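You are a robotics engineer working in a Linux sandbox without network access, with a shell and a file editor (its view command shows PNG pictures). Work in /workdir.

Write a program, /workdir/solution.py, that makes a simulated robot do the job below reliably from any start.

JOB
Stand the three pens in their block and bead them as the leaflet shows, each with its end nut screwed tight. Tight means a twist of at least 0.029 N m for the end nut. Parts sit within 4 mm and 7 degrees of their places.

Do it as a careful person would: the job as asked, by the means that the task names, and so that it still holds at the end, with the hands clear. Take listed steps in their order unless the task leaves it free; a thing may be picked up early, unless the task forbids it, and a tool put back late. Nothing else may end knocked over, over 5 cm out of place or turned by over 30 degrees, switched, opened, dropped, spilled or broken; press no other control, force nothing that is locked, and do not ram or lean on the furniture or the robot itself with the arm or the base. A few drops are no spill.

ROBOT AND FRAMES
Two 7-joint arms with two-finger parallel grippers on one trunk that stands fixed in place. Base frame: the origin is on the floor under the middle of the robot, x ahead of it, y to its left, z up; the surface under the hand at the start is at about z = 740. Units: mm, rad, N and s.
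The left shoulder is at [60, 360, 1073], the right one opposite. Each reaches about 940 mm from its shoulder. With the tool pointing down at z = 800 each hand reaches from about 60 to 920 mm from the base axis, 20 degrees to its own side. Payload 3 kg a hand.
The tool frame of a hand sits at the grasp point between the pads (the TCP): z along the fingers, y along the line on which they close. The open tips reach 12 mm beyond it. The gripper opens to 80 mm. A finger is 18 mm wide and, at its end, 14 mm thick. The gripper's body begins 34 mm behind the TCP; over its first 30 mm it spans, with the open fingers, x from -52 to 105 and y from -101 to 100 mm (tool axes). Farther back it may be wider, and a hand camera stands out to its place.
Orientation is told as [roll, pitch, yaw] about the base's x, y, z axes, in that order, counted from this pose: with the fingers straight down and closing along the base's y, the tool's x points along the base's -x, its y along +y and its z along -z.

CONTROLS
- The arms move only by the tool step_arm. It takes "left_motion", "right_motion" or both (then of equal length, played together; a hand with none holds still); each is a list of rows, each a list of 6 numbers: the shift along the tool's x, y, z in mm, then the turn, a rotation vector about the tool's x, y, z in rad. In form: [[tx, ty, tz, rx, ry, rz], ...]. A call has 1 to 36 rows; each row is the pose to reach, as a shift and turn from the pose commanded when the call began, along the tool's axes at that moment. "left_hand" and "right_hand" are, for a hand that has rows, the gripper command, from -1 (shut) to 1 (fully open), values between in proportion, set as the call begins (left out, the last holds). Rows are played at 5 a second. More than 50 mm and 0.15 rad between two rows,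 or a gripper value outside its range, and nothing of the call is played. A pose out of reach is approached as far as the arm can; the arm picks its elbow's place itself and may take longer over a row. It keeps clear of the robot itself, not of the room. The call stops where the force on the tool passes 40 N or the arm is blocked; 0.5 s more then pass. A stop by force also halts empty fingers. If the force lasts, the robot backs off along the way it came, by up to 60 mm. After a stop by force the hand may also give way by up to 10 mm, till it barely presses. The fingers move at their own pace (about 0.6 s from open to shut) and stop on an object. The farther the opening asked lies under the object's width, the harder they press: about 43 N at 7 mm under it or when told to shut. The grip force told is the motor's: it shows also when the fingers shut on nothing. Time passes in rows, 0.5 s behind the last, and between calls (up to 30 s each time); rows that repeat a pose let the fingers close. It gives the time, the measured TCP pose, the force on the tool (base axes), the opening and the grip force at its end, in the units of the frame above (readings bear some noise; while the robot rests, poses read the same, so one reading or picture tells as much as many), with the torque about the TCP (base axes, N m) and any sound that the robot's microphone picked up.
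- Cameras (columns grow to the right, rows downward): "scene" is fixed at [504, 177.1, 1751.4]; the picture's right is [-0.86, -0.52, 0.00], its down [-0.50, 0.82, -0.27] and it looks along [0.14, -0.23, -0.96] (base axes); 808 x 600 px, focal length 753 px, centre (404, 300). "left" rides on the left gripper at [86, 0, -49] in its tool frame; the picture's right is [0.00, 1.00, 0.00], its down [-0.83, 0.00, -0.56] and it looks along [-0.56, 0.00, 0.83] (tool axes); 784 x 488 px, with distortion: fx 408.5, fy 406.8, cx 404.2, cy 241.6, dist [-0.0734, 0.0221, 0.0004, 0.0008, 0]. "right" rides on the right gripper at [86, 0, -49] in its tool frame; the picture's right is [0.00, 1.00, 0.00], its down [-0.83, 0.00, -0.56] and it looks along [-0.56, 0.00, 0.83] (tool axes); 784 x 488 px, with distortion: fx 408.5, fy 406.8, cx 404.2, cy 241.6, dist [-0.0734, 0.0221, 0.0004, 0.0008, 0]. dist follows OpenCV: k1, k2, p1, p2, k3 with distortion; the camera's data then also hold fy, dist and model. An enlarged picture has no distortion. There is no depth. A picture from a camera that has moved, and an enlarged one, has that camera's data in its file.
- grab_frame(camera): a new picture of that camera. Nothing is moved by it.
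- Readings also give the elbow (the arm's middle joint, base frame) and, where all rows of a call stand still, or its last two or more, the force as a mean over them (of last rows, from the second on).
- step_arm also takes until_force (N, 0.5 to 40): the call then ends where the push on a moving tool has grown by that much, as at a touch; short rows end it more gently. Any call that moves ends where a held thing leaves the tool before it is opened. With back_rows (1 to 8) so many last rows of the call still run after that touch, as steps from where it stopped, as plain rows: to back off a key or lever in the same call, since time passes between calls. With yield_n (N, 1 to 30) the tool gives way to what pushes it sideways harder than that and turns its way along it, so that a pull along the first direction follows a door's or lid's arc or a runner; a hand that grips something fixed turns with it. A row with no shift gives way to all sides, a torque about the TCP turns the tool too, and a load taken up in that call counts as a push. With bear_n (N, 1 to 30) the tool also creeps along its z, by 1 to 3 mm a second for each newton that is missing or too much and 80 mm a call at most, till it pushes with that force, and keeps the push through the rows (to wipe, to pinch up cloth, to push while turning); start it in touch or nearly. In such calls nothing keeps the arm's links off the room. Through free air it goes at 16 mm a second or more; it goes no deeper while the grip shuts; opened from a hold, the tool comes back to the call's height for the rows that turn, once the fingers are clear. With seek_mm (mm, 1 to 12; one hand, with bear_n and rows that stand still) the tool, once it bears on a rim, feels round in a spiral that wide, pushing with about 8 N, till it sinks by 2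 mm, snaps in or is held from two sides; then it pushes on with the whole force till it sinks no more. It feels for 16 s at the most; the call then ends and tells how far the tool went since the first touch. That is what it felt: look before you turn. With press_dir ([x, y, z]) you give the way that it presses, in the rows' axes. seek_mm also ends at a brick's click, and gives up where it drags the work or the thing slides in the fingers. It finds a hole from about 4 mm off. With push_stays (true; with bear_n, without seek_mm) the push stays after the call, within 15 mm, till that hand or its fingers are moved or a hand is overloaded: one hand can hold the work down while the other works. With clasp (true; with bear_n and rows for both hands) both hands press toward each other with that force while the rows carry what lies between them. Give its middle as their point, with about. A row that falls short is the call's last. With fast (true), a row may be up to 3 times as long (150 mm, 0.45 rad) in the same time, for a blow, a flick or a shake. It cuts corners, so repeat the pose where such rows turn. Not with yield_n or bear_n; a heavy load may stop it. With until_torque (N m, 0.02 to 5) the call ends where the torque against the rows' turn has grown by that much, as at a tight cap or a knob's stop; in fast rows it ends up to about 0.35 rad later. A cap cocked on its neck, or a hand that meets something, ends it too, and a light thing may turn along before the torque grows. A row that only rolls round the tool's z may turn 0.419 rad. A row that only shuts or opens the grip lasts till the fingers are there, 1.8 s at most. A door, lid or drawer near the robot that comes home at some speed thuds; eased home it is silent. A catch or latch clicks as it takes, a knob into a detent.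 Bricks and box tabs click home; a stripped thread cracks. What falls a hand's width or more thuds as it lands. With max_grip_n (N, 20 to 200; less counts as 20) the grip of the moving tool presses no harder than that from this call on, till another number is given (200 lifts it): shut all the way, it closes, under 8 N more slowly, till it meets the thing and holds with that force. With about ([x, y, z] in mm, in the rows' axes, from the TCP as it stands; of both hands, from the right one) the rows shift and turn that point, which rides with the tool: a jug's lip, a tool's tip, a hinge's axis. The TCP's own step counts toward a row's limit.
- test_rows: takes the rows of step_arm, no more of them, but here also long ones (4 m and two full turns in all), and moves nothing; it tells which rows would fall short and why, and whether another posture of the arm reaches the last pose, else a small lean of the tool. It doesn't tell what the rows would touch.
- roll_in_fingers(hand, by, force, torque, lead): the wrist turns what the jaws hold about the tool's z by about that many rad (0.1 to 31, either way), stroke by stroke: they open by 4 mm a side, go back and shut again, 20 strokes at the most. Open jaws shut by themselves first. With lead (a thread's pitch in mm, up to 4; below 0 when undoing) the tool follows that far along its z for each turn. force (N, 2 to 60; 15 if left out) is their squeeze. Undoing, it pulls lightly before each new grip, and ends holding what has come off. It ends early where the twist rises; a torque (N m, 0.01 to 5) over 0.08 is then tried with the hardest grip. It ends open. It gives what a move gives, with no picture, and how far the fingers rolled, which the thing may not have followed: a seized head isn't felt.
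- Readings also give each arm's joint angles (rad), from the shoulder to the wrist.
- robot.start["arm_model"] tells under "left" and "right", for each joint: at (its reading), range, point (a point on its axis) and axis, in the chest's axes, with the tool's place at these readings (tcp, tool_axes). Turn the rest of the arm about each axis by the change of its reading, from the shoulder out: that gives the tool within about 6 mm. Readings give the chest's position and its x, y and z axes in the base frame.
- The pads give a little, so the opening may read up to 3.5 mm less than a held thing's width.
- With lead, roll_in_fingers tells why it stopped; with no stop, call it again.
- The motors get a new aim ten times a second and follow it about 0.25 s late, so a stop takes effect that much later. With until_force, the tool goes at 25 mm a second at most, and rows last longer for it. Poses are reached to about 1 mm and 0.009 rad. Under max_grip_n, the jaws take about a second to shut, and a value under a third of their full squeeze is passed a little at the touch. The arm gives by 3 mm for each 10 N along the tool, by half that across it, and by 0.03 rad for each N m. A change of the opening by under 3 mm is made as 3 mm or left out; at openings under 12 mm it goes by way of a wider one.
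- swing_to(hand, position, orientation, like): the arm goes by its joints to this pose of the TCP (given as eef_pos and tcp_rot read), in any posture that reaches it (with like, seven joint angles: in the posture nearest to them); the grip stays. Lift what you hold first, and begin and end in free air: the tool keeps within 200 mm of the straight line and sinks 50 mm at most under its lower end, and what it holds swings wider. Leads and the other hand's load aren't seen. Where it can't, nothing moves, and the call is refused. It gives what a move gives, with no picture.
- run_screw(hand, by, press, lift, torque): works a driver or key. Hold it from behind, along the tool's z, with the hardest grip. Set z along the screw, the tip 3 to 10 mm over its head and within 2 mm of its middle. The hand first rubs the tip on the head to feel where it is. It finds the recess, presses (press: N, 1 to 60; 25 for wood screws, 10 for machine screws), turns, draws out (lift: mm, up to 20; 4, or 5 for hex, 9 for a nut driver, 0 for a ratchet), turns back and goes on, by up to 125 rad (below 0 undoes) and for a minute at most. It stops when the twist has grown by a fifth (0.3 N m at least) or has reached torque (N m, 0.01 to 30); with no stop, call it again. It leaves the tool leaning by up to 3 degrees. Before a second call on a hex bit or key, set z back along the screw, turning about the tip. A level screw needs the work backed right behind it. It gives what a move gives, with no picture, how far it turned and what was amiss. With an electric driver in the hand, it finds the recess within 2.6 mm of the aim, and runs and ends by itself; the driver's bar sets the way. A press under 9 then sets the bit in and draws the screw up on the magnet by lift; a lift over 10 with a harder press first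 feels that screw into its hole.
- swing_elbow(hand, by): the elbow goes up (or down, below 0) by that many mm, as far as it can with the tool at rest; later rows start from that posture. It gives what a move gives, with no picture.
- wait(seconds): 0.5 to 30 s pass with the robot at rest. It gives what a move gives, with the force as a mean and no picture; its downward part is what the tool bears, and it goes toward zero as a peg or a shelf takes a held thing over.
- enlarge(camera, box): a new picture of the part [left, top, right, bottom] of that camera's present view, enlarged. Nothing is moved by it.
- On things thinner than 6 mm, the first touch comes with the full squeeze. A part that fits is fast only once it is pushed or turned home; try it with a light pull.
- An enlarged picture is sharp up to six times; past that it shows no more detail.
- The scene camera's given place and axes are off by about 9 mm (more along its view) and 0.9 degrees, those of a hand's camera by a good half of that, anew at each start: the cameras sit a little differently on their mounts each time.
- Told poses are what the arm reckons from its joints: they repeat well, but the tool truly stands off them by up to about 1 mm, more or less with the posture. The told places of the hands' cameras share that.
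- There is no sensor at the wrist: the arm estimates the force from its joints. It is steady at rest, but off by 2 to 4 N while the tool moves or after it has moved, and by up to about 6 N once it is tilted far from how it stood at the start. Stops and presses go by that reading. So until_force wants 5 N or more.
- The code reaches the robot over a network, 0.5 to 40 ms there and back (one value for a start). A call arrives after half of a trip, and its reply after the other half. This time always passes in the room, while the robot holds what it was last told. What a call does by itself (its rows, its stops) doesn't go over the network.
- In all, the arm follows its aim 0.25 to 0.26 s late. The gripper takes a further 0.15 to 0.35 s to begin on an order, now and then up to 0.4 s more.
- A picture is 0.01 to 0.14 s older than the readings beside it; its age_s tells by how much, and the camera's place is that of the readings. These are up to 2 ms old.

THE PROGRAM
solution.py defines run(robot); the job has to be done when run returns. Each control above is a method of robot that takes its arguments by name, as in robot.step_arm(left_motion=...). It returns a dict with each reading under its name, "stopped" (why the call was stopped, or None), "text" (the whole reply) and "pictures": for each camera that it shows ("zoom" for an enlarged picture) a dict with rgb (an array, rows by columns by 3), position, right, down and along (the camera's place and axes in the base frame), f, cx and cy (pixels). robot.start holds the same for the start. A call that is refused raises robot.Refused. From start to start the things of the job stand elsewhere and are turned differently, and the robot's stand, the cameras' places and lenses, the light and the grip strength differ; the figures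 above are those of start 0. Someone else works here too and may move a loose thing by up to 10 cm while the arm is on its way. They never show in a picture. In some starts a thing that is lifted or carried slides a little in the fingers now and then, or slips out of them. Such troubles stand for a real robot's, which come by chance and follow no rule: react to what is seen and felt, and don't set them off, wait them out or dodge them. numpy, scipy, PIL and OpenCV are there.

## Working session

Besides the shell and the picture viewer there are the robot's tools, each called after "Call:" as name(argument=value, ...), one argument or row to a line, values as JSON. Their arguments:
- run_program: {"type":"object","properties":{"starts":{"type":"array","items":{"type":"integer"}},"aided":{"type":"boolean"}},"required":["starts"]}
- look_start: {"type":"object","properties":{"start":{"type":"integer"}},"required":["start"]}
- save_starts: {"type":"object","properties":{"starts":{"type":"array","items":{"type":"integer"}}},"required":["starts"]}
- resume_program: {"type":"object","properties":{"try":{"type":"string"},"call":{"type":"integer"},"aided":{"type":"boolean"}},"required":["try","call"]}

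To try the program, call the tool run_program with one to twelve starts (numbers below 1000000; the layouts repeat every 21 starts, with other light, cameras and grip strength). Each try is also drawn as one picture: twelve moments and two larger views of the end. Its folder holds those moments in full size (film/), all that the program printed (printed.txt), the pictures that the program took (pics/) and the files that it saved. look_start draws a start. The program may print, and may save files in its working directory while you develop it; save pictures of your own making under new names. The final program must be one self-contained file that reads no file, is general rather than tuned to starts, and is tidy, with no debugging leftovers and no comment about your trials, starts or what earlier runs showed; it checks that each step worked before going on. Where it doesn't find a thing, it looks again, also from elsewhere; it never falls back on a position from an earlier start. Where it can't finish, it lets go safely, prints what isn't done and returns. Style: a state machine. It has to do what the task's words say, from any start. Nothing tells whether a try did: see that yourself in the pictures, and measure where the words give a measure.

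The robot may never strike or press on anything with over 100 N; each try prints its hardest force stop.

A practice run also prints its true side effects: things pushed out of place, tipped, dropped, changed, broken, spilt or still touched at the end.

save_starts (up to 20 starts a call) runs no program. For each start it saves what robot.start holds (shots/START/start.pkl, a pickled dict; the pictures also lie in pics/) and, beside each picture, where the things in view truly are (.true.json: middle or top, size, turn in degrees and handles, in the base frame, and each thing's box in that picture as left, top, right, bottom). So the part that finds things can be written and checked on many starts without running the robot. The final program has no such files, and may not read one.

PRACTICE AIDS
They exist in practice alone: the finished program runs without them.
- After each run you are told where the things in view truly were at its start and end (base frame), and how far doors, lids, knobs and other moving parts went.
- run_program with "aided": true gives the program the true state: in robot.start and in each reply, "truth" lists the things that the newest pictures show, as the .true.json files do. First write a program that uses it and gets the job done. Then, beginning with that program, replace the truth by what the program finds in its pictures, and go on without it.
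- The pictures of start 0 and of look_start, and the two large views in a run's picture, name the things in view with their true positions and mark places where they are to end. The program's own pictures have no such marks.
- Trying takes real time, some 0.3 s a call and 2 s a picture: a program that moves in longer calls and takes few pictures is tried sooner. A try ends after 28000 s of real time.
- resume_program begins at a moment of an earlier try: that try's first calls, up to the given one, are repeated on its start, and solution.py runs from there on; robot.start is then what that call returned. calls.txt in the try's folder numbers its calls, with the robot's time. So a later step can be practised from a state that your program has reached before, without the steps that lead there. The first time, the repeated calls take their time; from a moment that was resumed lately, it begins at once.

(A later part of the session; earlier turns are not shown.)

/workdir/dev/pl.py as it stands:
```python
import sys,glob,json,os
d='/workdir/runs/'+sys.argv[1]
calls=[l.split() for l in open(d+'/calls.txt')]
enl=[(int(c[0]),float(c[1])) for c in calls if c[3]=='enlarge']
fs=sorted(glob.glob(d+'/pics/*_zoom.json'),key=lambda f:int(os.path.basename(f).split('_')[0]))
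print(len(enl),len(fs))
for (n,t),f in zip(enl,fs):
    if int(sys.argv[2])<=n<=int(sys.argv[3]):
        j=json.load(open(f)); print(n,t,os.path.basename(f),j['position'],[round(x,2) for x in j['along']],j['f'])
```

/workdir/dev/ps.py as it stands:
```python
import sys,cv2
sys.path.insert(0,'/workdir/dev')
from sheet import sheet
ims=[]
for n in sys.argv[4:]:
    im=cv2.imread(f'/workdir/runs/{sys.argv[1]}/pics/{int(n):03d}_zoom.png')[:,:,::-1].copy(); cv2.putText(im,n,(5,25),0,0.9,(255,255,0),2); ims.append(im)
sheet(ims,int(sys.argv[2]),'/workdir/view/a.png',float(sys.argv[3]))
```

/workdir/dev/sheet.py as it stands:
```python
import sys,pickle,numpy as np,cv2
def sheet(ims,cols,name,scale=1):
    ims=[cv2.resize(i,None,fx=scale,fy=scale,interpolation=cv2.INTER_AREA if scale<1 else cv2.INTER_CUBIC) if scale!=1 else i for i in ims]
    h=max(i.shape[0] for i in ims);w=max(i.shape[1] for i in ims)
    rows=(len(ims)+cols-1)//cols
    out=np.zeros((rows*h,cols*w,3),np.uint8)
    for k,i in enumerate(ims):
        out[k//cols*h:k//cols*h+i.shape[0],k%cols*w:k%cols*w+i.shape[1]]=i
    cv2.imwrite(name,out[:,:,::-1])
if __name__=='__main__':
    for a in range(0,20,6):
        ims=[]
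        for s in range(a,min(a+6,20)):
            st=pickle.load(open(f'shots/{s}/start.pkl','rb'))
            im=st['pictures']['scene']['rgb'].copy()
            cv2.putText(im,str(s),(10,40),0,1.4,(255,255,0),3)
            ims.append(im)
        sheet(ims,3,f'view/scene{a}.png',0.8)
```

Call:
run_program(
  starts=[196,197,198,199,200,201,202,203,204,205,206,207],
)

```text
start 196: the program ran to its end; ended at 1432 s after 1043 calls; force stops 0; side effects: none; picture: runs/067_start196/film.png
truly, at the start (base frame, mm): pen block middle [764.0, 200.0, 763.0], turned -58.0 degrees; pink pen middle [768.0, 419.0, 759.0], turned -89.0 degrees; white round bead middle [599.0, -138.0, 750.0], turned -55.0 degrees; red diamond bead middle [604.0, -13.0, 750.0], turned -69.0 degrees; yellow round bead middle [597.0, 51.0, 750.0], turned -63.0 degrees; teal pen middle [769.0, 368.0, 759.0], turned -89.0 degrees; blue barrel bead middle [816.0, -272.0, 750.0], turned 15.0 degrees; white diamond bead middle [622.0, 159.0, 750.0], turned -107.0 degrees; green round bead middle [613.0, 205.0, 750.0], turned 173.0 degrees; black pen middle [768.0, 469.0, 759.0], turned -89.0 degrees; orange round bead middle [658.0, -258.0, 750.0], turned 137.0 degrees; purple barrel bead middle [576.0, 120.0, 750.0], turned 124.0 degrees; pink diamond bead middle [652.0, -120.0, 758.0], turned 63.0 degrees; end nut middle [725.0, -137.0, 756.0], turned -97.0 degrees; end nut middle [717.0, -45.0, 754.0], turned -10.0 degrees; end nut middle [769.0, -190.0, 756.0], turned -97.0 degrees
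truly, at the end (base frame, mm): pen block middle [625.0, 37.0, 763.0], turned -97.0 degrees; pink pen middle [635.0, 106.0, 822.0], turned -107.0 degrees; white round bead middle [636.0, 105.0, 840.0], turned -92.0 degrees; red diamond bead middle [636.0, 105.0, 860.0], turned -46.0 degrees; yellow round bead middle [637.0, 105.0, 880.0], turned 137.0 degrees; teal pen middle [627.0, 37.0, 822.0], turned -86.0 degrees; blue barrel bead middle [627.0, 36.0, 840.0], turned 50.0 degrees; white diamond bead middle [628.0, 36.0, 860.0], turned -180.0 degrees; green round bead middle [628.0, 36.0, 880.0], turned -128.0 degrees; black pen middle [617.0, -33.0, 822.0], turned -110.0 degrees; orange round bead middle [617.0, -33.0, 840.0], turned 156.0 degrees; purple barrel bead middle [617.0, -33.0, 860.0], turned 107.0 degrees; pink diamond bead middle [617.0, -34.0, 880.0], turned -24.0 degrees; end nut middle [628.0, 36.0, 898.0], turned -59.0 degrees; end nut middle [637.0, 105.0, 898.0], turned -68.0 degrees; end nut middle [617.0, -33.0, 898.0], turned -72.0 degrees
Setback in fetch: the fingers did not get hold of the pen block
The black pen stands.
The teal pen stands.
The pink pen stands.
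The white round bead is on the pink pen.
The blue barrel bead is on the teal pen.
The orange round bead is on the black pen.
The red diamond bead is on the pink pen.
The white diamond bead is on the teal pen.
The purple barrel bead is on the black pen.
The yellow round bead is on the pink pen.
The green round bead is on the teal pen.
The pink diamond bead is on the black pen.
The steel nut is on the pink pen.
The steel nut is on the teal pen.
The steel nut is on the black pen.
The nut on the black pen is tight.
The nut on the teal pen is tight.
The nut on the pink pen is tight.
The three pens are beaded and their nuts are tight.

start 197: the program ran to its end; ended at 1423 s after 1031 calls; force stops 0; side effects: none; picture: runs/067_start197/film.png
truly, at the start (base frame, mm): pen block middle [604.0, 134.0, 763.0], turned -87.0 degrees; pink pen middle [723.0, 443.0, 759.0], turned -97.0 degrees; white round bead middle [704.0, -245.0, 750.0], turned 24.0 degrees; red diamond bead middle [775.0, 85.0, 750.0], turned 83.0 degrees; yellow round bead middle [788.0, 143.0, 750.0], turned 9.0 degrees; teal pen middle [717.0, 392.0, 759.0], turned -97.0 degrees; blue barrel bead middle [724.0, -231.0, 750.0], turned -117.0 degrees; white diamond bead middle [739.0, -36.0, 758.0], turned 17.0 degrees; green round bead middle [770.0, 333.0, 750.0], turned -127.0 degrees; black pen middle [728.0, 492.0, 759.0], turned -97.0 degrees; orange round bead middle [649.0, -232.0, 750.0], turned 95.0 degrees; purple barrel bead middle [705.0, 178.0, 750.0], turned 51.0 degrees; pink diamond bead middle [689.0, -125.0, 758.0], turned 0.0 degrees; end nut middle [730.0, -119.0, 756.0], turned -90.0 degrees; end nut middle [730.0, -71.0, 756.0], turned -90.0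 degrees; end nut middle [795.0, -168.0, 754.0], turned -121.0 degrees
truly, at the end (base frame, mm): pen block middle [611.0, 26.0, 763.0], turned -98.0 degrees; pink pen middle [621.0, 94.0, 822.0], turned -109.0 degrees; red diamond bead middle [621.0, 93.0, 860.0], turned 156.0 degrees; yellow round bead middle [621.0, 92.0, 880.0], turned -6.0 degrees; teal pen middle [611.0, 25.0, 822.0], turned -88.0 degrees; blue barrel bead middle [611.0, 25.0, 840.0], turned -137.0 degrees; white diamond bead middle [611.0, 25.0, 860.0], turned -36.0 degrees; green round bead middle [611.0, 25.0, 880.0], turned -156.0 degrees; black pen middle [601.0, -44.0, 822.0], turned -110.0 degrees; orange round bead middle [601.0, -45.0, 840.0], turned 91.0 degrees; purple barrel bead middle [601.0, -45.0, 860.0], turned 111.0 degrees; pink diamond bead middle [601.0, -46.0, 880.0], turned 24.0 degrees; end nut middle [611.0, 24.0, 898.0], turned -66.0 degrees; end nut middle [621.0, 92.0, 898.0], turned -78.0 degrees; end nut middle [601.0, -46.0, 898.0], turned -100.0 degrees; pen rest middle [695.0, 445.0, 749.0], turned -7.0 degrees
The black pen stands.
The teal pen stands.
The pink pen stands.
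The white round bead is on the pink pen.
The blue barrel bead is on the teal pen.
The orange round bead is on the black pen.
Setback in fetch: the red diamond bead is not where it was
The red diamond bead is on the pink pen.
The white diamond bead is on the teal pen.
The purple barrel bead is on the black pen.
The yellow round bead is on the pink pen.
The green round bead is on the teal pen.
The pink diamond bead is on the black pen.
The steel nut is on the pink pen.
The steel nut is on the teal pen.
The steel nut is on the black pen.
The nut on the black pen is tight.
The nut on the teal pen is tight.
The nut on the pink pen is tight.
The three pens are beaded and their nuts are tight.

start 198: the program ran to its end; ended at 1454 s after 1061 calls; force stops 0; side effects: none; picture: runs/067_start198/film.png
truly, at the start (base frame, mm): pen block middle [757.0, 73.0, 763.0], turned -87.0 degrees; pink pen middle [682.0, 346.0, 759.0], turned -92.0 degrees; white round bead middle [728.0, -334.0, 750.0], turned 53.0 degrees; red diamond bead middle [689.0, -55.0, 750.0], turned 179.0 degrees; yellow round bead middle [675.0, 138.0, 750.0], turned 169.0 degrees; teal pen middle [680.0, 295.0, 759.0], turned -92.0 degrees; blue barrel bead middle [780.0, -350.0, 750.0], turned -86.0 degrees; white diamond bead middle [638.0, -64.0, 750.0], turned -47.0 degrees; green round bead middle [849.0, 98.0, 750.0], turned -74.0 degrees; black pen middle [684.0, 396.0, 759.0], turned -92.0 degrees; orange round bead middle [791.0, -196.0, 750.0], turned 142.0 degrees; purple barrel bead middle [584.0, 50.0, 750.0], turned -169.0 degrees; pink diamond bead middle [603.0, -269.0, 758.0], turned -27.0 degrees; end nut middle [664.0, -252.0, 756.0], turned -82.0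 degrees; end nut middle [592.0, -160.0, 754.0], turned -135.0 degrees; end nut middle [736.0, -294.0, 754.0], turned -97.0 degrees
truly, at the end (base frame, mm): pen block middle [660.0, -11.0, 763.0], turned -81.0 degrees; pink pen middle [651.0, 59.0, 822.0], turned -92.0 degrees; white round bead middle [652.0, 60.0, 840.0], turned 161.0 degrees; red diamond bead middle [653.0, 60.0, 860.0], turned -162.0 degrees; yellow round bead middle [654.0, 60.0, 880.0], turned -144.0 degrees; teal pen middle [661.0, -11.0, 822.0], turned -69.0 degrees; blue barrel bead middle [662.0, -11.0, 840.0], turned -52.0 degrees; white diamond bead middle [662.0, -11.0, 860.0], turned -27.0 degrees; green round bead middle [663.0, -12.0, 880.0], turned -73.0 degrees; black pen middle [671.0, -81.0, 822.0], turned -92.0 degrees; orange round bead middle [671.0, -81.0, 840.0], turned 167.0 degrees; purple barrel bead middle [672.0, -82.0, 860.0], turned -173.0 degrees; pink diamond bead middle [672.0, -82.0, 880.0], turned -62.0 degrees; end nut middle [663.0, -12.0, 898.0], turned -77.0 degrees; end nut middle [654.0, 60.0, 898.0], turned -17.0 degrees; end nut middle [672.0, -82.0, 898.0], turned 56.0 degrees
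Setback in fetch: the fingers did not get hold of the steel nut
The black pen stands.
The teal pen stands.
The pink pen stands.
The white round bead is on the pink pen.
The blue barrel bead is on the teal pen.
The orange round bead is on the black pen.
The red diamond bead is on the pink pen.
The white diamond bead is on the teal pen.
The purple barrel bead is on the black pen.
The yellow round bead is on the pink pen.
The green round bead is on the teal pen.
The pink diamond bead is on the black pen.
The steel nut is on the pink pen.
The steel nut is on the teal pen.
The steel nut is on the black pen.
The nut on the black pen is tight.
The nut on the teal pen is tight.
The nut on the pink pen is tight.
The three pens are beaded and their nuts are tight.

start 199: the program ran to its end; ended at 1528 s after 1088 calls; force stops 0; side effects: none; picture: runs/067_start199/film.png
truly, at the start (base frame, mm): pen block middle [703.0, 148.0, 763.0], turned -1.0 degrees; pink pen middle [721.0, 377.0, 759.0], turned -81.0 degrees; white round bead middle [608.0, -182.0, 750.0], turned -77.0 degrees; red diamond bead middle [598.0, 60.0, 750.0], turned 143.0 degrees; yellow round bead middle [694.0, 75.0, 750.0], turned -117.0 degrees; teal pen middle [730.0, 327.0, 759.0], turned -81.0 degrees; blue barrel bead middle [817.0, -204.0, 758.0], turned -86.0 degrees; white diamond bead middle [716.0, -21.0, 758.0], turned 35.0 degrees; green round bead middle [742.0, 250.0, 750.0], turned 14.0 degrees; black pen middle [713.0, 426.0, 759.0], turned -81.0 degrees; orange round bead middle [736.0, -308.0, 750.0], turned 74.0 degrees; purple barrel bead middle [815.0, 45.0, 750.0], turned -117.0 degrees; pink diamond bead middle [621.0, -103.0, 750.0], turned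 -77.0 degrees; end nut middle [742.0, -136.0, 756.0], turned -89.0 degrees; end nut middle [740.0, -88.0, 756.0], turned -89.0 degrees; end nut middle [843.0, -178.0, 747.0], turned 85.0 degrees
truly, at the end (base frame, mm): pen block middle [602.0, 48.0, 763.0], turned -90.0 degrees; pink pen middle [604.0, 119.0, 822.0], turned -103.0 degrees; white round bead middle [605.0, 119.0, 840.0], turned -46.0 degrees; red diamond bead middle [606.0, 119.0, 860.0], turned -24.0 degrees; yellow round bead middle [606.0, 119.0, 880.0], turned 24.0 degrees; teal pen middle [604.0, 49.0, 822.0], turned -78.0 degrees; blue barrel bead middle [605.0, 49.0, 840.0], turned -47.0 degrees; white diamond bead middle [605.0, 50.0, 860.0], turned -100.0 degrees; green round bead middle [606.0, 51.0, 880.0], turned 2.0 degrees; black pen middle [602.0, -22.0, 822.0], turned -105.0 degrees; orange round bead middle [603.0, -22.0, 840.0], turned 105.0 degrees; purple barrel bead middle [603.0, -22.0, 860.0], turned -89.0 degrees; pink diamond bead middle [603.0, -23.0, 880.0], turned -120.0 degrees; end nut middle [606.0, 51.0, 898.0], turned -61.0 degrees; end nut middle [607.0, 119.0, 898.0], turned -103.0 degrees; end nut middle [603.0, -23.0, 898.0], turned 129.0 degrees
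The black pen stands.
The teal pen stands.
The pink pen stands.
The white round bead is on the pink pen.
The blue barrel bead is on the teal pen.
The orange round bead is on the black pen.
Setback in fetch: the red diamond bead is not where it was
The red diamond bead is on the pink pen.
The white diamond bead is on the teal pen.
The purple barrel bead is on the black pen.
The yellow round bead is on the pink pen.
The green round bead is on the teal pen.
The pink diamond bead is on the black pen.
The steel nut is on the pink pen.
The steel nut is on the teal pen.
The steel nut is on the black pen.
The nut on the black pen is tight.
The nut on the teal pen is tight.
The nut on the pink pen is tight.
The three pens are beaded and their nuts are tight.

start 200: the program ran to its end; ended at 1332 s after 935 calls; force stops 0; side effects: none; picture: runs/067_start200/film.png
truly, at the start (base frame, mm): pen block middle [640.0, 16.0, 763.0], turned -112.0 degrees; pink pen middle [831.0, 250.0, 759.0], turned -120.0 degrees; white round bead middle [664.0, -304.0, 750.0], turned -23.0 degrees; red diamond bead middle [746.0, -20.0, 750.0], turned -65.0 degrees; yellow round bead middle [756.0, 83.0, 750.0], turned -108.0 degrees; teal pen middle [805.0, 206.0, 759.0], turned -120.0 degrees; blue barrel bead middle [638.0, -419.0, 750.0], turned 54.0 degrees; white diamond bead middle [859.0, -95.0, 750.0], turned 121.0 degrees; green round bead middle [805.0, -37.0, 750.0], turned -97.0 degrees; black pen middle [856.0, 293.0, 759.0], turned -120.0 degrees; orange round bead middle [616.0, -335.0, 750.0], turned -42.0 degrees; purple barrel bead middle [739.0, -151.0, 758.0], turned 38.0 degrees; pink diamond bead middle [747.0, -270.0, 758.0], turned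 -96.0 degrees; end nut middle [797.0, -275.0, 756.0], turned -96.0 degrees; end nut middle [802.0, -227.0, 756.0], turned -96.0 degrees; end nut middle [842.0, -328.0, 756.0], turned -96.0 degrees
truly, at the end (base frame, mm): pen block middle [649.0, 25.0, 763.0], turned -82.0 degrees; pink pen middle [640.0, 94.0, 822.0], turned -94.0 degrees; red diamond bead middle [640.0, 94.0, 860.0], turned 153.0 degrees; yellow round bead middle [640.0, 94.0, 880.0], turned 29.0 degrees; teal pen middle [650.0, 24.0, 822.0], turned -96.0 degrees; blue barrel bead middle [650.0, 24.0, 840.0], turned 87.0 degrees; white diamond bead middle [651.0, 23.0, 860.0], turned 74.0 degrees; green round bead middle [651.0, 23.0, 880.0], turned 147.0 degrees; black pen middle [659.0, -44.0, 822.0], turned -95.0 degrees; orange round bead middle [660.0, -44.0, 840.0], turned -17.0 degrees; purple barrel bead middle [659.0, -44.0, 860.0], turned 72.0 degrees; pink diamond bead middle [660.0, -44.0, 880.0], turned -96.0 degrees; end nut middle [651.0, 23.0, 898.0], turned -60.0 degrees; end nut middle [640.0, 94.0, 898.0], turned -93.0 degrees; end nut middle [660.0, -44.0, 898.0], turned -69.0 degrees
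The black pen stands.
The teal pen stands.
The pink pen stands.
The white round bead is on the pink pen.
The blue barrel bead is on the teal pen.
The orange round bead is on the black pen.
The red diamond bead is on the pink pen.
The white diamond bead is on the teal pen.
The purple barrel bead is on the black pen.
The yellow round bead is on the pink pen.
The green round bead is on the teal pen.
The pink diamond bead is on the black pen.
The steel nut is on the pink pen.
The steel nut is on the teal pen.
The steel nut is on the black pen.
The nut on the black pen is tight.
The nut on the teal pen is tight.
The nut on the pink pen is tight.
The three pens are beaded and their nuts are tight.

start 201: the program ran to its end; ended at 1280 s after 937 calls; force stops 0; side effects: none; picture: runs/067_start201/film.png
truly, at the start (base frame, mm): pen block middle [705.0, 110.0, 763.0], turned 120.0 degrees; pink pen middle [759.0, 332.0, 759.0], turned -105.0 degrees; white round bead middle [628.0, -113.0, 750.0], turned 173.0 degrees; red diamond bead middle [817.0, 205.0, 750.0], turned 51.0 degrees; yellow round bead middle [791.0, -46.0, 750.0], turned -95.0 degrees; teal pen middle [746.0, 283.0, 759.0], turned -105.0 degrees; blue barrel bead middle [811.0, -339.0, 750.0], turned -60.0 degrees; white diamond bead middle [592.0, -36.0, 750.0], turned -102.0 degrees; green round bead middle [808.0, -161.0, 758.0], turned -71.0 degrees; black pen middle [772.0, 381.0, 759.0], turned -105.0 degrees; orange round bead middle [624.0, -288.0, 750.0], turned -66.0 degrees; purple barrel bead middle [590.0, 36.0, 750.0], turned 161.0 degrees; pink diamond bead middle [689.0, -221.0, 758.0], turned -92.0 degrees; end nut middle [739.0, -222.0, 756.0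], turned -92.0 degrees; end nut middle [740.0, -174.0, 756.0], turned -92.0 degrees; end nut middle [761.0, -269.0, 754.0], turned 34.0 degrees
truly, at the end (base frame, mm): pen block middle [671.0, 41.0, 763.0], turned 97.0 degrees; pink pen middle [681.0, -29.0, 822.0], turned -96.0 degrees; white round bead middle [681.0, -29.0, 840.0], turned 167.0 degrees; red diamond bead middle [682.0, -29.0, 860.0], turned 32.0 degrees; yellow round bead middle [682.0, -29.0, 880.0], turned -101.0 degrees; teal pen middle [672.0, 40.0, 822.0], turned -72.0 degrees; blue barrel bead middle [673.0, 40.0, 840.0], turned -19.0 degrees; white diamond bead middle [673.0, 40.0, 860.0], turned -97.0 degrees; green round bead middle [673.0, 40.0, 880.0], turned -36.0 degrees; black pen middle [663.0, 110.0, 822.0], turned -95.0 degrees; orange round bead middle [663.0, 110.0, 840.0], turned -33.0 degrees; purple barrel bead middle [663.0, 109.0, 860.0], turned 138.0 degrees; pink diamond bead middle [664.0, 109.0, 880.0], turned -88.0 degrees; end nut middle [674.0, 39.0, 898.0], turned -72.0 degrees; end nut middle [682.0, -30.0, 898.0], turned -108.0 degrees; end nut middle [664.0, 109.0, 898.0], turned -51.0 degrees
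The pink pen stands.
The teal pen stands.
The black pen stands.
The white round bead is on the pink pen.
The blue barrel bead is on the teal pen.
The orange round bead is on the black pen.
The red diamond bead is on the pink pen.
The white diamond bead is on the teal pen.
The purple barrel bead is on the black pen.
The yellow round bead is on the pink pen.
The green round bead is on the teal pen.
The pink diamond bead is on the black pen.
The steel nut is on the pink pen.
The steel nut is on the teal pen.
The steel nut is on the black pen.
The nut on the pink pen is tight.
The nut on the teal pen is tight.
The nut on the black pen is tight.
The three pens are beaded and their nuts are tight.

start 202: the program ran to its end; ended at 1417 s after 1002 calls; force stops 0; side effects: none; picture: runs/067_start202/film.png
truly, at the start (base frame, mm): pen block middle [752.0, -101.0, 763.0], turned 7.0 degrees; pink pen middle [713.0, 133.0, 759.0], turned -108.0 degrees; white round bead middle [778.0, -462.0, 750.0], turned 108.0 degrees; red diamond bead middle [827.0, 0.0, 750.0], turned 162.0 degrees; yellow round bead middle [594.0, -167.0, 750.0], turned 98.0 degrees; teal pen middle [697.0, 84.0, 759.0], turned -108.0 degrees; blue barrel bead middle [575.0, -347.0, 750.0], turned -149.0 degrees; white diamond bead middle [663.0, -15.0, 750.0], turned 26.0 degrees; green round bead middle [873.0, -147.0, 750.0], turned -41.0 degrees; black pen middle [728.0, 180.0, 759.0], turned -108.0 degrees; orange round bead middle [647.0, -400.0, 750.0], turned -51.0 degrees; purple barrel bead middle [577.0, -110.0, 750.0], turned -130.0 degrees; pink diamond bead middle [729.0, -313.0, 758.0], turned -72.0 degrees; end nut middle [793.0, -306.0, 756.0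], turned -95.0 degrees; end nut middle [797.0, -258.0, 756.0], turned -95.0 degrees; end nut middle [838.0, -358.0, 756.0], turned -95.0 degrees
truly, at the end (base frame, mm): pen block middle [673.0, -177.0, 763.0], turned 89.0 degrees; pink pen middle [673.0, -248.0, 822.0], turned -101.0 degrees; white round bead middle [674.0, -249.0, 840.0], turned 130.0 degrees; red diamond bead middle [674.0, -249.0, 860.0], turned -81.0 degrees; yellow round bead middle [675.0, -249.0, 880.0], turned 105.0 degrees; teal pen middle [674.0, -177.0, 822.0], turned -78.0 degrees; blue barrel bead middle [675.0, -177.0, 840.0], turned -127.0 degrees; white diamond bead middle [676.0, -176.0, 860.0], turned 136.0 degrees; green round bead middle [676.0, -176.0, 880.0], turned 145.0 degrees; black pen middle [674.0, -108.0, 822.0], turned -79.0 degrees; orange round bead middle [675.0, -108.0, 840.0], turned -30.0 degrees; purple barrel bead middle [675.0, -109.0, 860.0], turned -107.0 degrees; pink diamond bead middle [675.0, -109.0, 880.0], turned -51.0 degrees; end nut middle [676.0, -176.0, 898.0], turned -86.0 degrees; end nut middle [675.0, -250.0, 898.0], turned -116.0 degrees; end nut middle [675.0, -109.0, 898.0], turned -72.0 degrees
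The pink pen stands.
The teal pen stands.
The black pen stands.
The white round bead is on the pink pen.
The blue barrel bead is on the teal pen.
The orange round bead is on the black pen.
The red diamond bead is on the pink pen.
The white diamond bead is on the teal pen.
The purple barrel bead is on the black pen.
The yellow round bead is on the pink pen.
The green round bead is on the teal pen.
The pink diamond bead is on the black pen.
The steel nut is on the pink pen.
The steel nut is on the teal pen.
The steel nut is on the black pen.
The nut on the pink pen is tight.
The nut on the teal pen is tight.
The nut on the black pen is tight.
The three pens are beaded and their nuts are tight.

start 203: the program ran to its end; ended at 1675 s after 1243 calls; force stops 0; side effects: none; picture: runs/067_start203/film.png
truly, at the start (base frame, mm): pen block middle [741.0, 1.0, 763.0], turned 3.0 degrees; pink pen middle [811.0, 259.0, 759.0], turned -66.0 degrees; white round bead middle [715.0, -366.0, 750.0], turned -31.0 degrees; red diamond bead middle [687.0, -68.0, 750.0], turned 140.0 degrees; yellow round bead middle [637.0, -101.0, 750.0], turned 151.0 degrees; teal pen middle [832.0, 212.0, 759.0], turned -66.0 degrees; blue barrel bead middle [793.0, -286.0, 749.0], turned -174.0 degrees; white diamond bead middle [689.0, -132.0, 750.0], turned 170.0 degrees; green round bead middle [808.0, 80.0, 750.0], turned -87.0 degrees; black pen middle [791.0, 304.0, 759.0], turned -66.0 degrees; orange round bead middle [795.0, -336.0, 750.0], turned -57.0 degrees; purple barrel bead middle [737.0, -149.0, 758.0], turned -108.0 degrees; pink diamond bead middle [762.0, -198.0, 758.0], turned -82.0 degrees; end nut middle [811.0, -191.0, 756.0],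 turned -82.0 degrees; end nut middle [805.0, -143.0, 756.0], turned -82.0 degrees; end nut middle [867.0, -232.0, 756.0], turned -82.0 degrees
truly, at the end (base frame, mm): pen block middle [661.0, 52.0, 763.0], turned -82.0 degrees; pink pen middle [651.0, 119.0, 822.0], turned -93.0 degrees; red diamond bead middle [651.0, 118.0, 860.0], turned 68.0 degrees; yellow round bead middle [652.0, 117.0, 880.0], turned 173.0 degrees; teal pen middle [662.0, 52.0, 822.0], turned -96.0 degrees; blue barrel bead middle [663.0, 52.0, 840.0], turned -91.0 degrees; white diamond bead middle [663.0, 52.0, 860.0], turned 108.0 degrees; green round bead middle [664.0, 52.0, 880.0], turned 18.0 degrees; black pen middle [672.0, -18.0, 822.0], turned -93.0 degrees; orange round bead middle [672.0, -18.0, 840.0], turned -28.0 degrees; purple barrel bead middle [672.0, -18.0, 860.0], turned -84.0 degrees; pink diamond bead middle [673.0, -19.0, 880.0], turned -66.0 degrees; end nut middle [664.0, 52.0, 898.0], turned -64.0 degrees; end nut middle [652.0, 118.0, 898.0], turned -81.0 degrees; end nut middle [672.0, -19.0, 898.0], turned -60.0 degrees
The black pen stands.
The teal pen stands.
The pink pen stands.
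The white round bead is on the pink pen.
The blue barrel bead is on the teal pen.
The orange round bead is on the black pen.
The red diamond bead is on the pink pen.
The white diamond bead is on the teal pen.
Setback in fetch: the purple barrel bead is not where it was
The purple barrel bead is on the black pen.
The yellow round bead is on the pink pen.
Setback in thread: the left arm did not get to [776.  66. 935.]: stopped in row 7 (left hand): the held thing left the tool; the commanded pose is now the measured one
Setback in set_down: the left arm did not get to [664. 253. 935.]: stopped in row 1 (left hand): the held thing left the tool; the commanded pose is now the measured one
The green round bead is on the teal pen.
The pink diamond bead is on the black pen.
The steel nut is on the pink pen.
The steel nut is on the teal pen.
The steel nut is on the black pen.
The nut on the black pen is tight.
The nut on the teal pen is tight.
The nut on the pink pen is tight.
The three pens are beaded and their nuts are tight.

start 204: the program ran to its end; ended at 1500 s after 1116 calls; force stops 0; side effects: none; picture: runs/067_start204/film.png
truly, at the start (base frame, mm): pen block middle [766.0, 177.0, 763.0], turned -2.0 degrees; pink pen middle [733.0, 356.0, 759.0], turned -94.0 degrees; white round bead middle [705.0, -211.0, 758.0], turned -77.0 degrees; red diamond bead middle [612.0, -13.0, 750.0], turned -128.0 degrees; yellow round bead middle [589.0, -120.0, 750.0], turned 29.0 degrees; teal pen middle [729.0, 304.0, 759.0], turned -94.0 degrees; blue barrel bead middle [617.0, -290.0, 750.0], turned 174.0 degrees; white diamond bead middle [813.0, 54.0, 750.0], turned 157.0 degrees; green round bead middle [685.0, 49.0, 750.0], turned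 174.0 degrees; black pen middle [737.0, 405.0, 759.0], turned -94.0 degrees; orange round bead middle [724.0, -359.0, 750.0], turned 165.0 degrees; purple barrel bead middle [609.0, 148.0, 750.0], turned -34.0 degrees; pink diamond bead middle [621.0, -199.0, 750.0], turned -64.0 degrees; end nut middle [743.0, -218.0, 756.0], turned -90.0 degrees; end nut middle [750.0, -163.0, 754.0], turned -139.0 degrees; end nut middle [794.0, -265.0, 756.0], turned -90.0 degrees
truly, at the end (base frame, mm): pen block middle [684.0, 26.0, 763.0], turned -82.0 degrees; pink pen middle [675.0, 94.0, 822.0], turned -71.0 degrees; white round bead middle [675.0, 93.0, 840.0], turned -43.0 degrees; red diamond bead middle [676.0, 93.0, 860.0], turned -104.0 degrees; yellow round bead middle [675.0, 93.0, 880.0], turned 39.0 degrees; teal pen middle [685.0, 25.0, 822.0], turned -70.0 degrees; blue barrel bead middle [685.0, 24.0, 840.0], turned -144.0 degrees; white diamond bead middle [685.0, 23.0, 860.0], turned 174.0 degrees; green round bead middle [685.0, 23.0, 880.0], turned 100.0 degrees; black pen middle [694.0, -45.0, 822.0], turned -94.0 degrees; orange round bead middle [694.0, -45.0, 840.0], turned -173.0 degrees; purple barrel bead middle [695.0, -46.0, 860.0], turned -27.0 degrees; pink diamond bead middle [695.0, -46.0, 880.0], turned -58.0 degrees; end nut middle [685.0, 23.0, 898.0], turned -69.0 degrees; end nut middle [676.0, 92.0, 898.0], turned 148.0 degrees; end nut middle [695.0, -46.0, 898.0], turned -65.0 degrees
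The black pen stands.
The teal pen stands.
The pink pen stands.
The white round bead is on the pink pen.
The blue barrel bead is on the teal pen.
The orange round bead is on the black pen.
The red diamond bead is on the pink pen.
The white diamond bead is on the teal pen.
The purple barrel bead is on the black pen.
The yellow round bead is on the pink pen.
The green round bead is on the teal pen.
The pink diamond bead is on the black pen.
Setback in thread: the right arm did not get to [ 682. -201.  798.]: stopped in row 9 (right hand): the held thing left the tool; the commanded pose is now the measured one
The steel nut is on the pink pen.
The steel nut is on the teal pen.
The steel nut is on the black pen.
The nut on the black pen is tight.
The nut on the teal pen is tight.
The nut on the pink pen is tight.
The three pens are beaded and their nuts are tight.

start 205: the program ran to its end; ended at 1376 s after 987 calls; force stops 0; side effects: none; picture: runs/067_start205/film.png
truly, at the start (base frame, mm): pen block middle [655.0, 93.0, 763.0], turned 83.0 degrees; pink pen middle [839.0, 296.0, 759.0], turned -117.0 degrees; white round bead middle [698.0, -264.0, 758.0], turned 58.0 degrees; red diamond bead middle [731.0, 12.0, 750.0], turned -133.0 degrees; yellow round bead middle [795.0, 29.0, 750.0], turned 72.0 degrees; teal pen middle [816.0, 250.0, 759.0], turned -117.0 degrees; blue barrel bead middle [812.0, -328.0, 750.0], turned 35.0 degrees; white diamond bead middle [691.0, -72.0, 750.0], turned 26.0 degrees; green round bead middle [642.0, -104.0, 750.0], turned -50.0 degrees; black pen middle [861.0, 341.0, 759.0], turned -117.0 degrees; orange round bead middle [871.0, -279.0, 750.0], turned -44.0 degrees; purple barrel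 bead middle [743.0, 71.0, 750.0], turned -170.0 degrees; pink diamond bead middle [601.0, -223.0, 750.0], turned -168.0 degrees; end nut middle [730.0, -219.0, 756.0], turned -90.0 degrees; end nut middle [730.0, -171.0, 756.0], turned -90.0 degrees; end nut middle [780.0, -267.0, 756.0], turned -90.0 degrees
truly, at the end (base frame, mm): pen block middle [637.0, 49.0, 763.0], turned 83.0 degrees; pink pen middle [628.0, -21.0, 822.0], turned -108.0 degrees; white round bead middle [628.0, -22.0, 840.0], turned 73.0 degrees; red diamond bead middle [629.0, -22.0, 860.0], turned 11.0 degrees; yellow round bead middle [629.0, -22.0, 880.0], turned 128.0 degrees; teal pen middle [636.0, 47.0, 822.0], turned -108.0 degrees; blue barrel bead middle [636.0, 46.0, 840.0], turned 99.0 degrees; white diamond bead middle [636.0, 46.0, 860.0], turned -85.0 degrees; green round bead middle [635.0, 45.0, 880.0], turned -75.0 degrees; black pen middle [645.0, 118.0, 822.0], turned -108.0 degrees; orange round bead middle [644.0, 117.0, 840.0], turned -66.0 degrees; purple barrel bead middle [644.0, 117.0, 860.0], turned -11.0 degrees; pink diamond bead middle [644.0, 117.0, 880.0], turned -144.0 degrees; end nut middle [628.0, -22.0, 898.0], turned -107.0 degrees; end nut middle [644.0, 117.0, 898.0], turned -58.0 degrees; end nut middle [635.0, 45.0, 898.0], turned -53.0 degrees
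The pink pen stands.
The teal pen stands.
The black pen stands.
Setback in fetch: the white round bead is not where it was
The white round bead is on the pink pen.
The blue barrel bead is on the teal pen.
The orange round bead is on the black pen.
The red diamond bead is on the pink pen.
The white diamond bead is on the teal pen.
The purple barrel bead is on the black pen.
The yellow round bead is on the pink pen.
The green round bead is on the teal pen.
The pink diamond bead is on the black pen.
The steel nut is on the pink pen.
The steel nut is on the teal pen.
The steel nut is on the black pen.
The nut on the pink pen is tight.
The nut on the teal pen is tight.
The nut on the black pen is tight.
The three pens are beaded and their nuts are tight.

start 206: the program ran to its end; ended at 1437 s after 1067 calls; force stops 0; side effects: none; picture: runs/067_start206/film.png
truly, at the start (base frame, mm): pen block middle [740.0, 110.0, 763.0], turned -90.0 degrees; pink pen middle [856.0, 386.0, 759.0], turned -97.0 degrees; white round bead middle [604.0, -207.0, 750.0], turned -80.0 degrees; red diamond bead middle [653.0, 6.0, 750.0], turned 27.0 degrees; yellow round bead middle [576.0, 20.0, 750.0], turned 150.0 degrees; teal pen middle [850.0, 335.0, 759.0], turned -97.0 degrees; blue barrel bead middle [851.0, -242.0, 750.0], turned -22.0 degrees; white diamond bead middle [806.0, 116.0, 750.0], turned 118.0 degrees; green round bead middle [636.0, 143.0, 750.0], turned 157.0 degrees; black pen middle [861.0, 436.0, 759.0], turned -97.0 degrees; orange round bead middle [721.0, -248.0, 758.0], turned -19.0 degrees; purple barrel bead middle [676.0, 260.0, 750.0], turned 58.0 degrees; pink diamond bead middle [678.0, -215.0, 758.0], turned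 88.0 degrees; end nut middle [725.0, -190.0, 756.0], turned -84.0 degrees; end nut middle [720.0, -143.0, 756.0], turned -84.0 degrees; end nut middle [795.0, -223.0, 754.0], turned 140.0 degrees
truly, at the end (base frame, mm): pen block middle [659.0, 50.0, 763.0], turned -83.0 degrees; pink pen middle [650.0, 119.0, 822.0], turned -93.0 degrees; white round bead middle [649.0, 119.0, 840.0], turned -63.0 degrees; red diamond bead middle [649.0, 119.0, 860.0], turned 110.0 degrees; yellow round bead middle [649.0, 119.0, 880.0], turned -172.0 degrees; teal pen middle [660.0, 49.0, 822.0], turned -72.0 degrees; blue barrel bead middle [660.0, 49.0, 840.0], turned -25.0 degrees; white diamond bead middle [661.0, 48.0, 860.0], turned 82.0 degrees; green round bead middle [661.0, 48.0, 880.0], turned 137.0 degrees; black pen middle [668.0, -20.0, 822.0], turned -95.0 degrees; orange round bead middle [669.0, -20.0, 840.0], turned -7.0 degrees; purple barrel bead middle [669.0, -20.0, 860.0], turned 84.0 degrees; pink diamond bead middle [669.0, -20.0, 880.0], turned 39.0 degrees; end nut middle [662.0, 48.0, 898.0], turned -61.0 degrees; end nut middle [649.0, 119.0, 898.0], turned -120.0 degrees; end nut middle [669.0, -20.0, 898.0], turned -168.0 degrees
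The black pen stands.
The teal pen stands.
The pink pen stands.
The white round bead is on the pink pen.
The blue barrel bead is on the teal pen.
The orange round bead is on the black pen.
The red diamond bead is on the pink pen.
The white diamond bead is on the teal pen.
The purple barrel bead is on the black pen.
The yellow round bead is on the pink pen.
The green round bead is on the teal pen.
The pink diamond bead is on the black pen.
The steel nut is on the pink pen.
The steel nut is on the teal pen.
The steel nut is on the black pen.
The nut on the black pen is tight.
The nut on the teal pen is tight.
The nut on the pink pen is tight.
The three pens are beaded and their nuts are tight.

start 207: the program ran to its end; ended at 2229 s after 1650 calls; force stops 0; side effects: none; picture: runs/067_start207/film.png
truly, at the start (base frame, mm): pen block middle [727.0, 195.0, 763.0], turned -86.0 degrees; pink pen middle [751.0, 451.0, 759.0], turned -82.0 degrees; white round bead middle [663.0, -157.0, 758.0], turned 34.0 degrees; red diamond bead middle [835.0, 25.0, 750.0], turned 168.0 degrees; yellow round bead middle [606.0, 128.0, 750.0], turned 106.0 degrees; teal pen middle [758.0, 400.0, 759.0], turned -82.0 degrees; blue barrel bead middle [785.0, -266.0, 750.0], turned 146.0 degrees; white diamond bead middle [769.0, 49.0, 750.0], turned 11.0 degrees; green round bead middle [857.0, 120.0, 750.0], turned -79.0 degrees; black pen middle [744.0, 501.0, 759.0], turned -82.0 degrees; orange round bead middle [845.0, -129.0, 750.0], turned -80.0 degrees; purple barrel bead middle [816.0, 101.0, 750.0], turned 78.0 degrees; pink diamond bead middle [614.0, -107.0, 750.0], turned -78.0 degrees; end nut middle [730.0, -119.0, 756.0], turned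 -90.0 degrees; end nut middle [730.0, -71.0, 756.0], turned -90.0 degrees; end nut middle [797.0, -165.0, 754.0], turned -28.0 degrees
truly, at the end (base frame, mm): pen block middle [613.0, 49.0, 763.0], turned -98.0 degrees; pink pen middle [623.0, 118.0, 822.0], turned -111.0 degrees; white round bead middle [624.0, 117.0, 840.0], turned 88.0 degrees; red diamond bead middle [624.0, 117.0, 860.0], turned 38.0 degrees; yellow round bead middle [624.0, 116.0, 880.0], turned 140.0 degrees; teal pen middle [615.0, 49.0, 822.0], turned -106.0 degrees; blue barrel bead middle [615.0, 49.0, 840.0], turned 178.0 degrees; white diamond bead middle [615.0, 49.0, 860.0], turned -6.0 degrees; green round bead middle [616.0, 49.0, 880.0], turned 160.0 degrees; black pen middle [603.0, -20.0, 822.0], turned 116.0 degrees; orange round bead middle [603.0, -20.0, 840.0], turned 146.0 degrees; purple barrel bead middle [696.0, -107.0, 757.0], turned -5.0 degrees; pink diamond bead middle [604.0, -20.0, 860.0], turned 147.0 degrees; end nut middle [617.0, 49.0, 898.0], turned -72.0 degrees; end nut middle [624.0, 116.0, 898.0], turned -80.0 degrees; end nut middle [603.0, -20.0, 898.0], turned 91.0 degrees
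The black pen stands.
The teal pen stands.
The pink pen stands.
The white round bead is on the pink pen.
The blue barrel bead is on the teal pen.
The orange round bead is on the black pen.
The red diamond bead is on the pink pen.
The white diamond bead is on the teal pen.
The purple barrel bead is on the black pen.
The yellow round bead is on the pink pen.
Setback in thread: the left arm did not get to [767.  84. 935.]: stopped in row 5 (left hand): the held thing left the tool; the commanded pose is now the measured one
The green round bead is on the teal pen.
The pink diamond bead is on the black pen.
The steel nut is on the pink pen.
Setback in thread: the steel nut does not sit well in the fingers
The steel nut is on the teal pen.
The steel nut is on the black pen.
The nut on the black pen is tight.
The nut on the teal pen is tight.
The nut on the pink pen is tight.
Setback in check_all: not all of the parts show on the pens
Not found: the pink diamond bead
Not found: the pink diamond bead
Not found: the pink diamond bead
Not found: the pink diamond bead
Not found: the pink diamond bead
Not found: the pink diamond bead
Not found: the pink diamond bead
Not found: the pink diamond bead
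Not done: the black pen lacks its purple barrel bead, pink diamond bead
```

```bash
cd /workdir && cmp solution.py dev/solution_064.py; python3 dev/pl.py 067_start207 640 1260 | awk '{split($3,a,"_"); printf "%s:%s:%s(%d,%d,%d) ", $1,$2,a[1],substr($4,2),$5,$6} END{print ""}' | fold -w 200
```

```text
415:415:(0,0,0) 645:808.1:699(764,145,784) 647:809.5:701(764,145,814) 661:827.0:715(564,-381,1122) 663:828.8:717(563,-220,1122) 665:830.3:719(563,-61,1122) 670:837.2:724(563,378,1123) 672:838.8:726(56
3,220,1123) 674:840.6:728(564,60,1122) 676:845.2:730(443,16,1002) 678:846.7:732(464,135,1003) 680:848.4:735(434,83,961) 682:850.0:737(452,202,960) 684:852.7:739(426,13,961) 686:854.4:741(442,134,960) 
692:863.4:747(417,-57,960) 694:864.9:749(433,62,960) 700:875.1:755(586,78,976) 702:877.2:757(632,189,975) 708:888.0:763(893,75,943) 710:889.4:765(841,-33,942) 715:897.4:771(825,17,841) 721:904.0:777(8
24,15,787) 723:905.4:779(824,16,817) 735:932.7:792(560,82,977) 737:934.1:794(607,193,977) 743:944.5:801(814,106,838) 749:950.5:807(817,106,785) 751:951.8:809(817,106,815) 756:959.3:814(506,57,966) 758
:960.7:816(549,136,967) 759:961.1:817(549,136,967) 765:965.9:823(533,95,952) 769:968.6:827(505,58,965) 771:970.0:829(549,136,967) 772:970.4:830(549,137,967) 780:978.4:838(532,97,970) 787:989.7:845(567
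,-191,839) 792:995.5:851(567,-191,784) 794:996.9:853(567,-191,813) 799:1002.0:858(545,-111,967) 801:1003.3:860(496,-34,966) 802:1003.7:861(496,-34,965) 810:1012.0:869(523,-72,969) 814:1016.6:873(655,-
115,864) 816:1017.6:875(655,-116,840) 822:1024.2:881(656,-116,810) 824:1026.7:883(655,-116,839) 825:1026.7:884(655,-116,839) 830:1032.2:889(590,30,983) 832:1033.5:891(531,100,985) 833:1034.0:892(531,1
00,985) 841:1041.2:900(558,59,989) 844:1044.8:904(646,-144,865) 846:1045.8:906(648,-144,839) 849:1049.7:909(647,-144,809) 851:1052.1:911(646,-144,839) 852:1052.1:912(646,-144,839) 857:1057.5:917(574,-
37,982) 859:1058.9:919(521,36,984) 860:1059.3:920(521,36,985) 874:1086.0:934(563,-381,1122) 876:1087.7:936(564,-221,1123) 878:1089.5:938(563,-60,1121) 883:1096.9:943(564,380,1123) 885:1098.7:945(562,2
20,1123) 887:1100.4:948(564,60,1122) 889:1105.4:950(444,17,1002) 891:1106.9:952(462,134,1002) 893:1108.7:954(436,84,960) 895:1110.0:956(452,202,962) 897:1112.5:958(426,14,961) 899:1114.0:960(444,133,9
60) 905:1122.3:966(417,-56,960) 907:1123.8:968(433,62,960) 911:1130.0:972(611,-230,975) 913:1131.5:974(570,-115,975) 918:1138.5:979(648,-145,864) 920:1139.5:981(648,-143,839) 924:1144.3:985(649,-144,8
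09) 926:1146.7:987(648,-144,839) 927:1146.8:988(648,-144,839) 933:1153.1:994(574,-35,986) 935:1154.4:996(522,36,986) 936:1154.8:997(522,36,986) 943:1161.4:1005(546,0,988) 946:1165.6:1008(663,-263,856)
 951:1171.3:1013(663,-263,801) 953:1172.7:1015(663,-263,830) 958:1178.6:1020(559,-101,983) 960:1179.9:1022(510,-26,985) 961:1180.3:1023(510,-26,985) 969:1187.7:1031(531,-68,988) 976:1199.6:1038(484,26
,933) 978:1200.8:1040(476,-32,933) 987:1214.2:1049(714,-35,994) 989:1215.5:1051(665,40,994) 1031:1326.7:1095(492,95,933) 1033:1327.8:1097(486,36,932) 1043:1341.4:1107(725,42,993) 1045:1342.8:1109(670,
115,993) 1088:1458.0:1154(502,165,933) 1090:1459.1:1156(494,105,933) 1099:1472.0:1165(734,118,992) 1101:1473.3:1167(675,188,994) 1147:1597.2:1214(436,83,960) 1149:1598.8:1216(451,202,960) 1151:1601.3:
1218(426,14,960) 1153:1602.8:1220(443,133,961) 1159:1611.1:1226(417,-56,959) 1161:1612.7:1229(434,63,961) 1169:1624.9:1237(564,-381,1122) 1171:1626.7:1239(563,-220,1122) 1173:1628.2:1241(564,-62,1123)
 1178:1635.4:1246(563,380,1123) 1180:1637.2:1248(564,219,1122) 1182:1638.9:1250(564,60,1123) 1184:1643.2:1252(443,17,1004) 1186:1644.5:1254(463,136,1002) 1188:1646.3:1256(436,82,960) 1190:1647.8:1258(
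452,203,960) 1192:1650.3:1260(427,13,959) 1194:1651.9:1262(443,134,960) 1200:1660.2:1268(417,-57,959) 1202:1661.8:1270(434,62,960) 1206:1667.6:1274(576,-219,975) 1208:1669.2:1276(533,-107,975) 1213:16
78.1:1281(647,204,976) 1215:1679.7:1283(761,169,976) 1222:1690.3:1290(756,-141,974) 1224:1691.7:1292(644,-182,975) 1229:1698.0:1298(628,-426,1140) 1231:1699.7:1300(626,-277,1139) 1233:1701.5:1302(603,
-137,1140) 1238:1710.6:1307(628,425,1140) 1240:1712.2:1309(627,275,1139) 1242:1713.7:1311(602,136,1140) 1245:1719.4:1314(442,19,1003) 1247:1720.9:1316(464,137,1002) 1249:1722.7:1318(435,83,960) 1251:1
724.2:1320(452,202,960) 1253:1726.6:1322(426,13,960) 1255:1728.2:1324(443,132,962) 
```

```bash
cd /workdir && python3 dev/ps.py 067_start207 4 0.42 747 858 860 869 966 968 1020 1022 1031 1038 1040 1049 1051 1095 1226 1229
```

```text
(no output)
```

View /workdir/view/a.png

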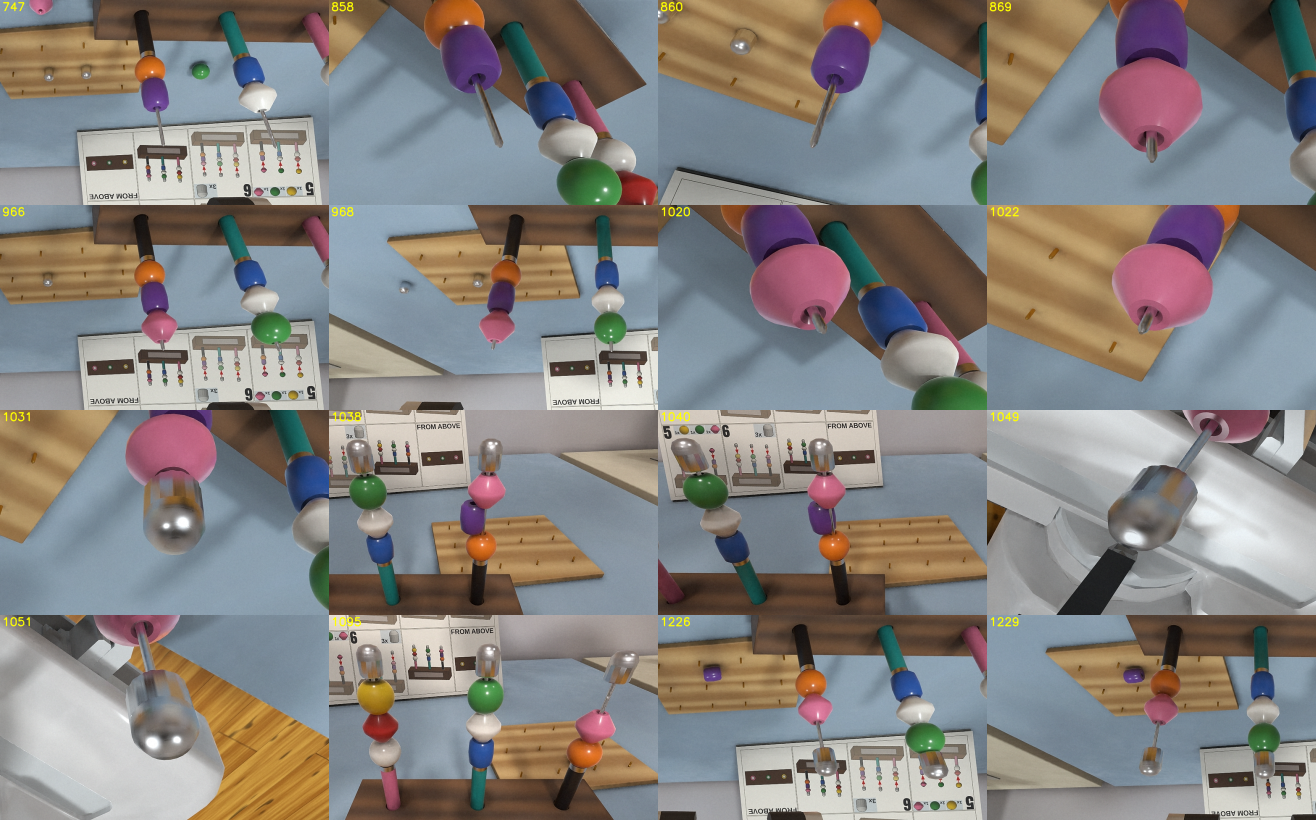

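```bash
cd /workdir && sed -n '958,969p' runs/067_start207/calls.txt | tr '\n' ';'; echo; sed -n '830,841p' runs/067_start207/calls.txt | tr '\n' ';'; echo; grep -l "Not done" runs/0[4-6]*/printed.txt | while read f; do echo "$(basename $(dirname $f)) $(grep 'Not done' $f | cut -c1-150)"; done | tail -32; grep -n '"nut"' src/d_shapes.py
```

```text
958 1178.6 s enlarge;959 1179.9 s step_arm;960 1179.9 s enlarge;961 1180.3 s enlarge;962 1181.3 s step_arm;963 1182.0 s step_arm;964 1183.0 s step_arm;965 1183.9 s step_arm;966 1185.5 s step_arm;967 1186.8 s step_arm;968 1187.7 s step_arm;969 1187.7 s enlarge;
830 1032.2 s enlarge;831 1033.5 s step_arm;832 1033.5 s enlarge;833 1034.0 s enlarge;834 1035.0 s step_arm;835 1035.7 s step_arm;836 1036.6 s step_arm;837 1037.6 s step_arm;838 1039.1 s step_arm;839 1040.2 s step_arm;840 1041.2 s step_arm;841 1041.2 s enlarge;
042_start63 Not done: the pink pen lacks its white round bead, red diamond bead, yellow round bead, steel nut; the teal pen lacks its blue barrel bead, white diam
042_start64 Not done: the pink pen lacks its white round bead, red diamond bead, yellow round bead, steel nut; the teal pen lacks its blue barrel bead, white diam
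042_start82 Not done: the pink pen lacks its yellow round bead, steel nut; the teal pen lacks its green round bead, steel nut; the black pen lacks its purple barr
042_start86 Not done: the pink pen lacks its yellow round bead, steel nut; the teal pen lacks its green round bead, steel nut; the black pen lacks its pink diamon
048_start105 Not done: the pink pen lacks its steel nut; the teal pen lacks its green round bead, steel nut; the black pen lacks its pink diamond bead, steel nut
048_start107 Not done: the pink pen lacks its red diamond bead, yellow round bead, steel nut; the teal pen lacks its white diamond bead, green round bead, steel nu
054_start114 Not done: the pink pen does not stand; the teal pen does not stand; the black pen does not stand
056_start133 Not done: the pink pen lacks its yellow round bead, steel nut; the teal pen lacks its green round bead, steel nut; the black pen lacks its pink diamon
057_start144 Not done: the pink pen lacks its steel nut; the teal pen lacks its steel nut; the black pen lacks its steel nut
060_start156 Not done: the pink pen does not stand; the teal pen does not stand; the black pen does not stand
062_start163 Not done: the pink pen lacks its steel nut; the teal pen lacks its green round bead, steel nut; the black pen lacks its pink diamond bead, steel nut
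062_start169 Not done: the pink pen has a loose nut; the teal pen has a loose nut; the black pen lacks its steel nut
063_start176 Not done: the pink pen does not stand; the teal pen does not stand; the black pen lacks its orange round bead, purple barrel bead, pink diamond bead, 
064_start193 Not done: the pink pen lacks its yellow round bead, steel nut; the teal pen lacks its green round bead, steel nut; the black pen lacks its pink diamon
064_start195 Not done: the pink pen has a loose nut; the teal pen has a loose nut; the black pen lacks its orange round bead, purple barrel bead, pink diamond bead
067_start207 Not done: the black pen lacks its purple barrel bead, pink diamond bead
74:    "nut": Shape([lathe([(5.8, -8), (6.5, -7.3), (6.5, 1.4), (5.3, 5.5), (2.8, 7.4), (0.3, 8)])],
115:    if kind != "nut":
```

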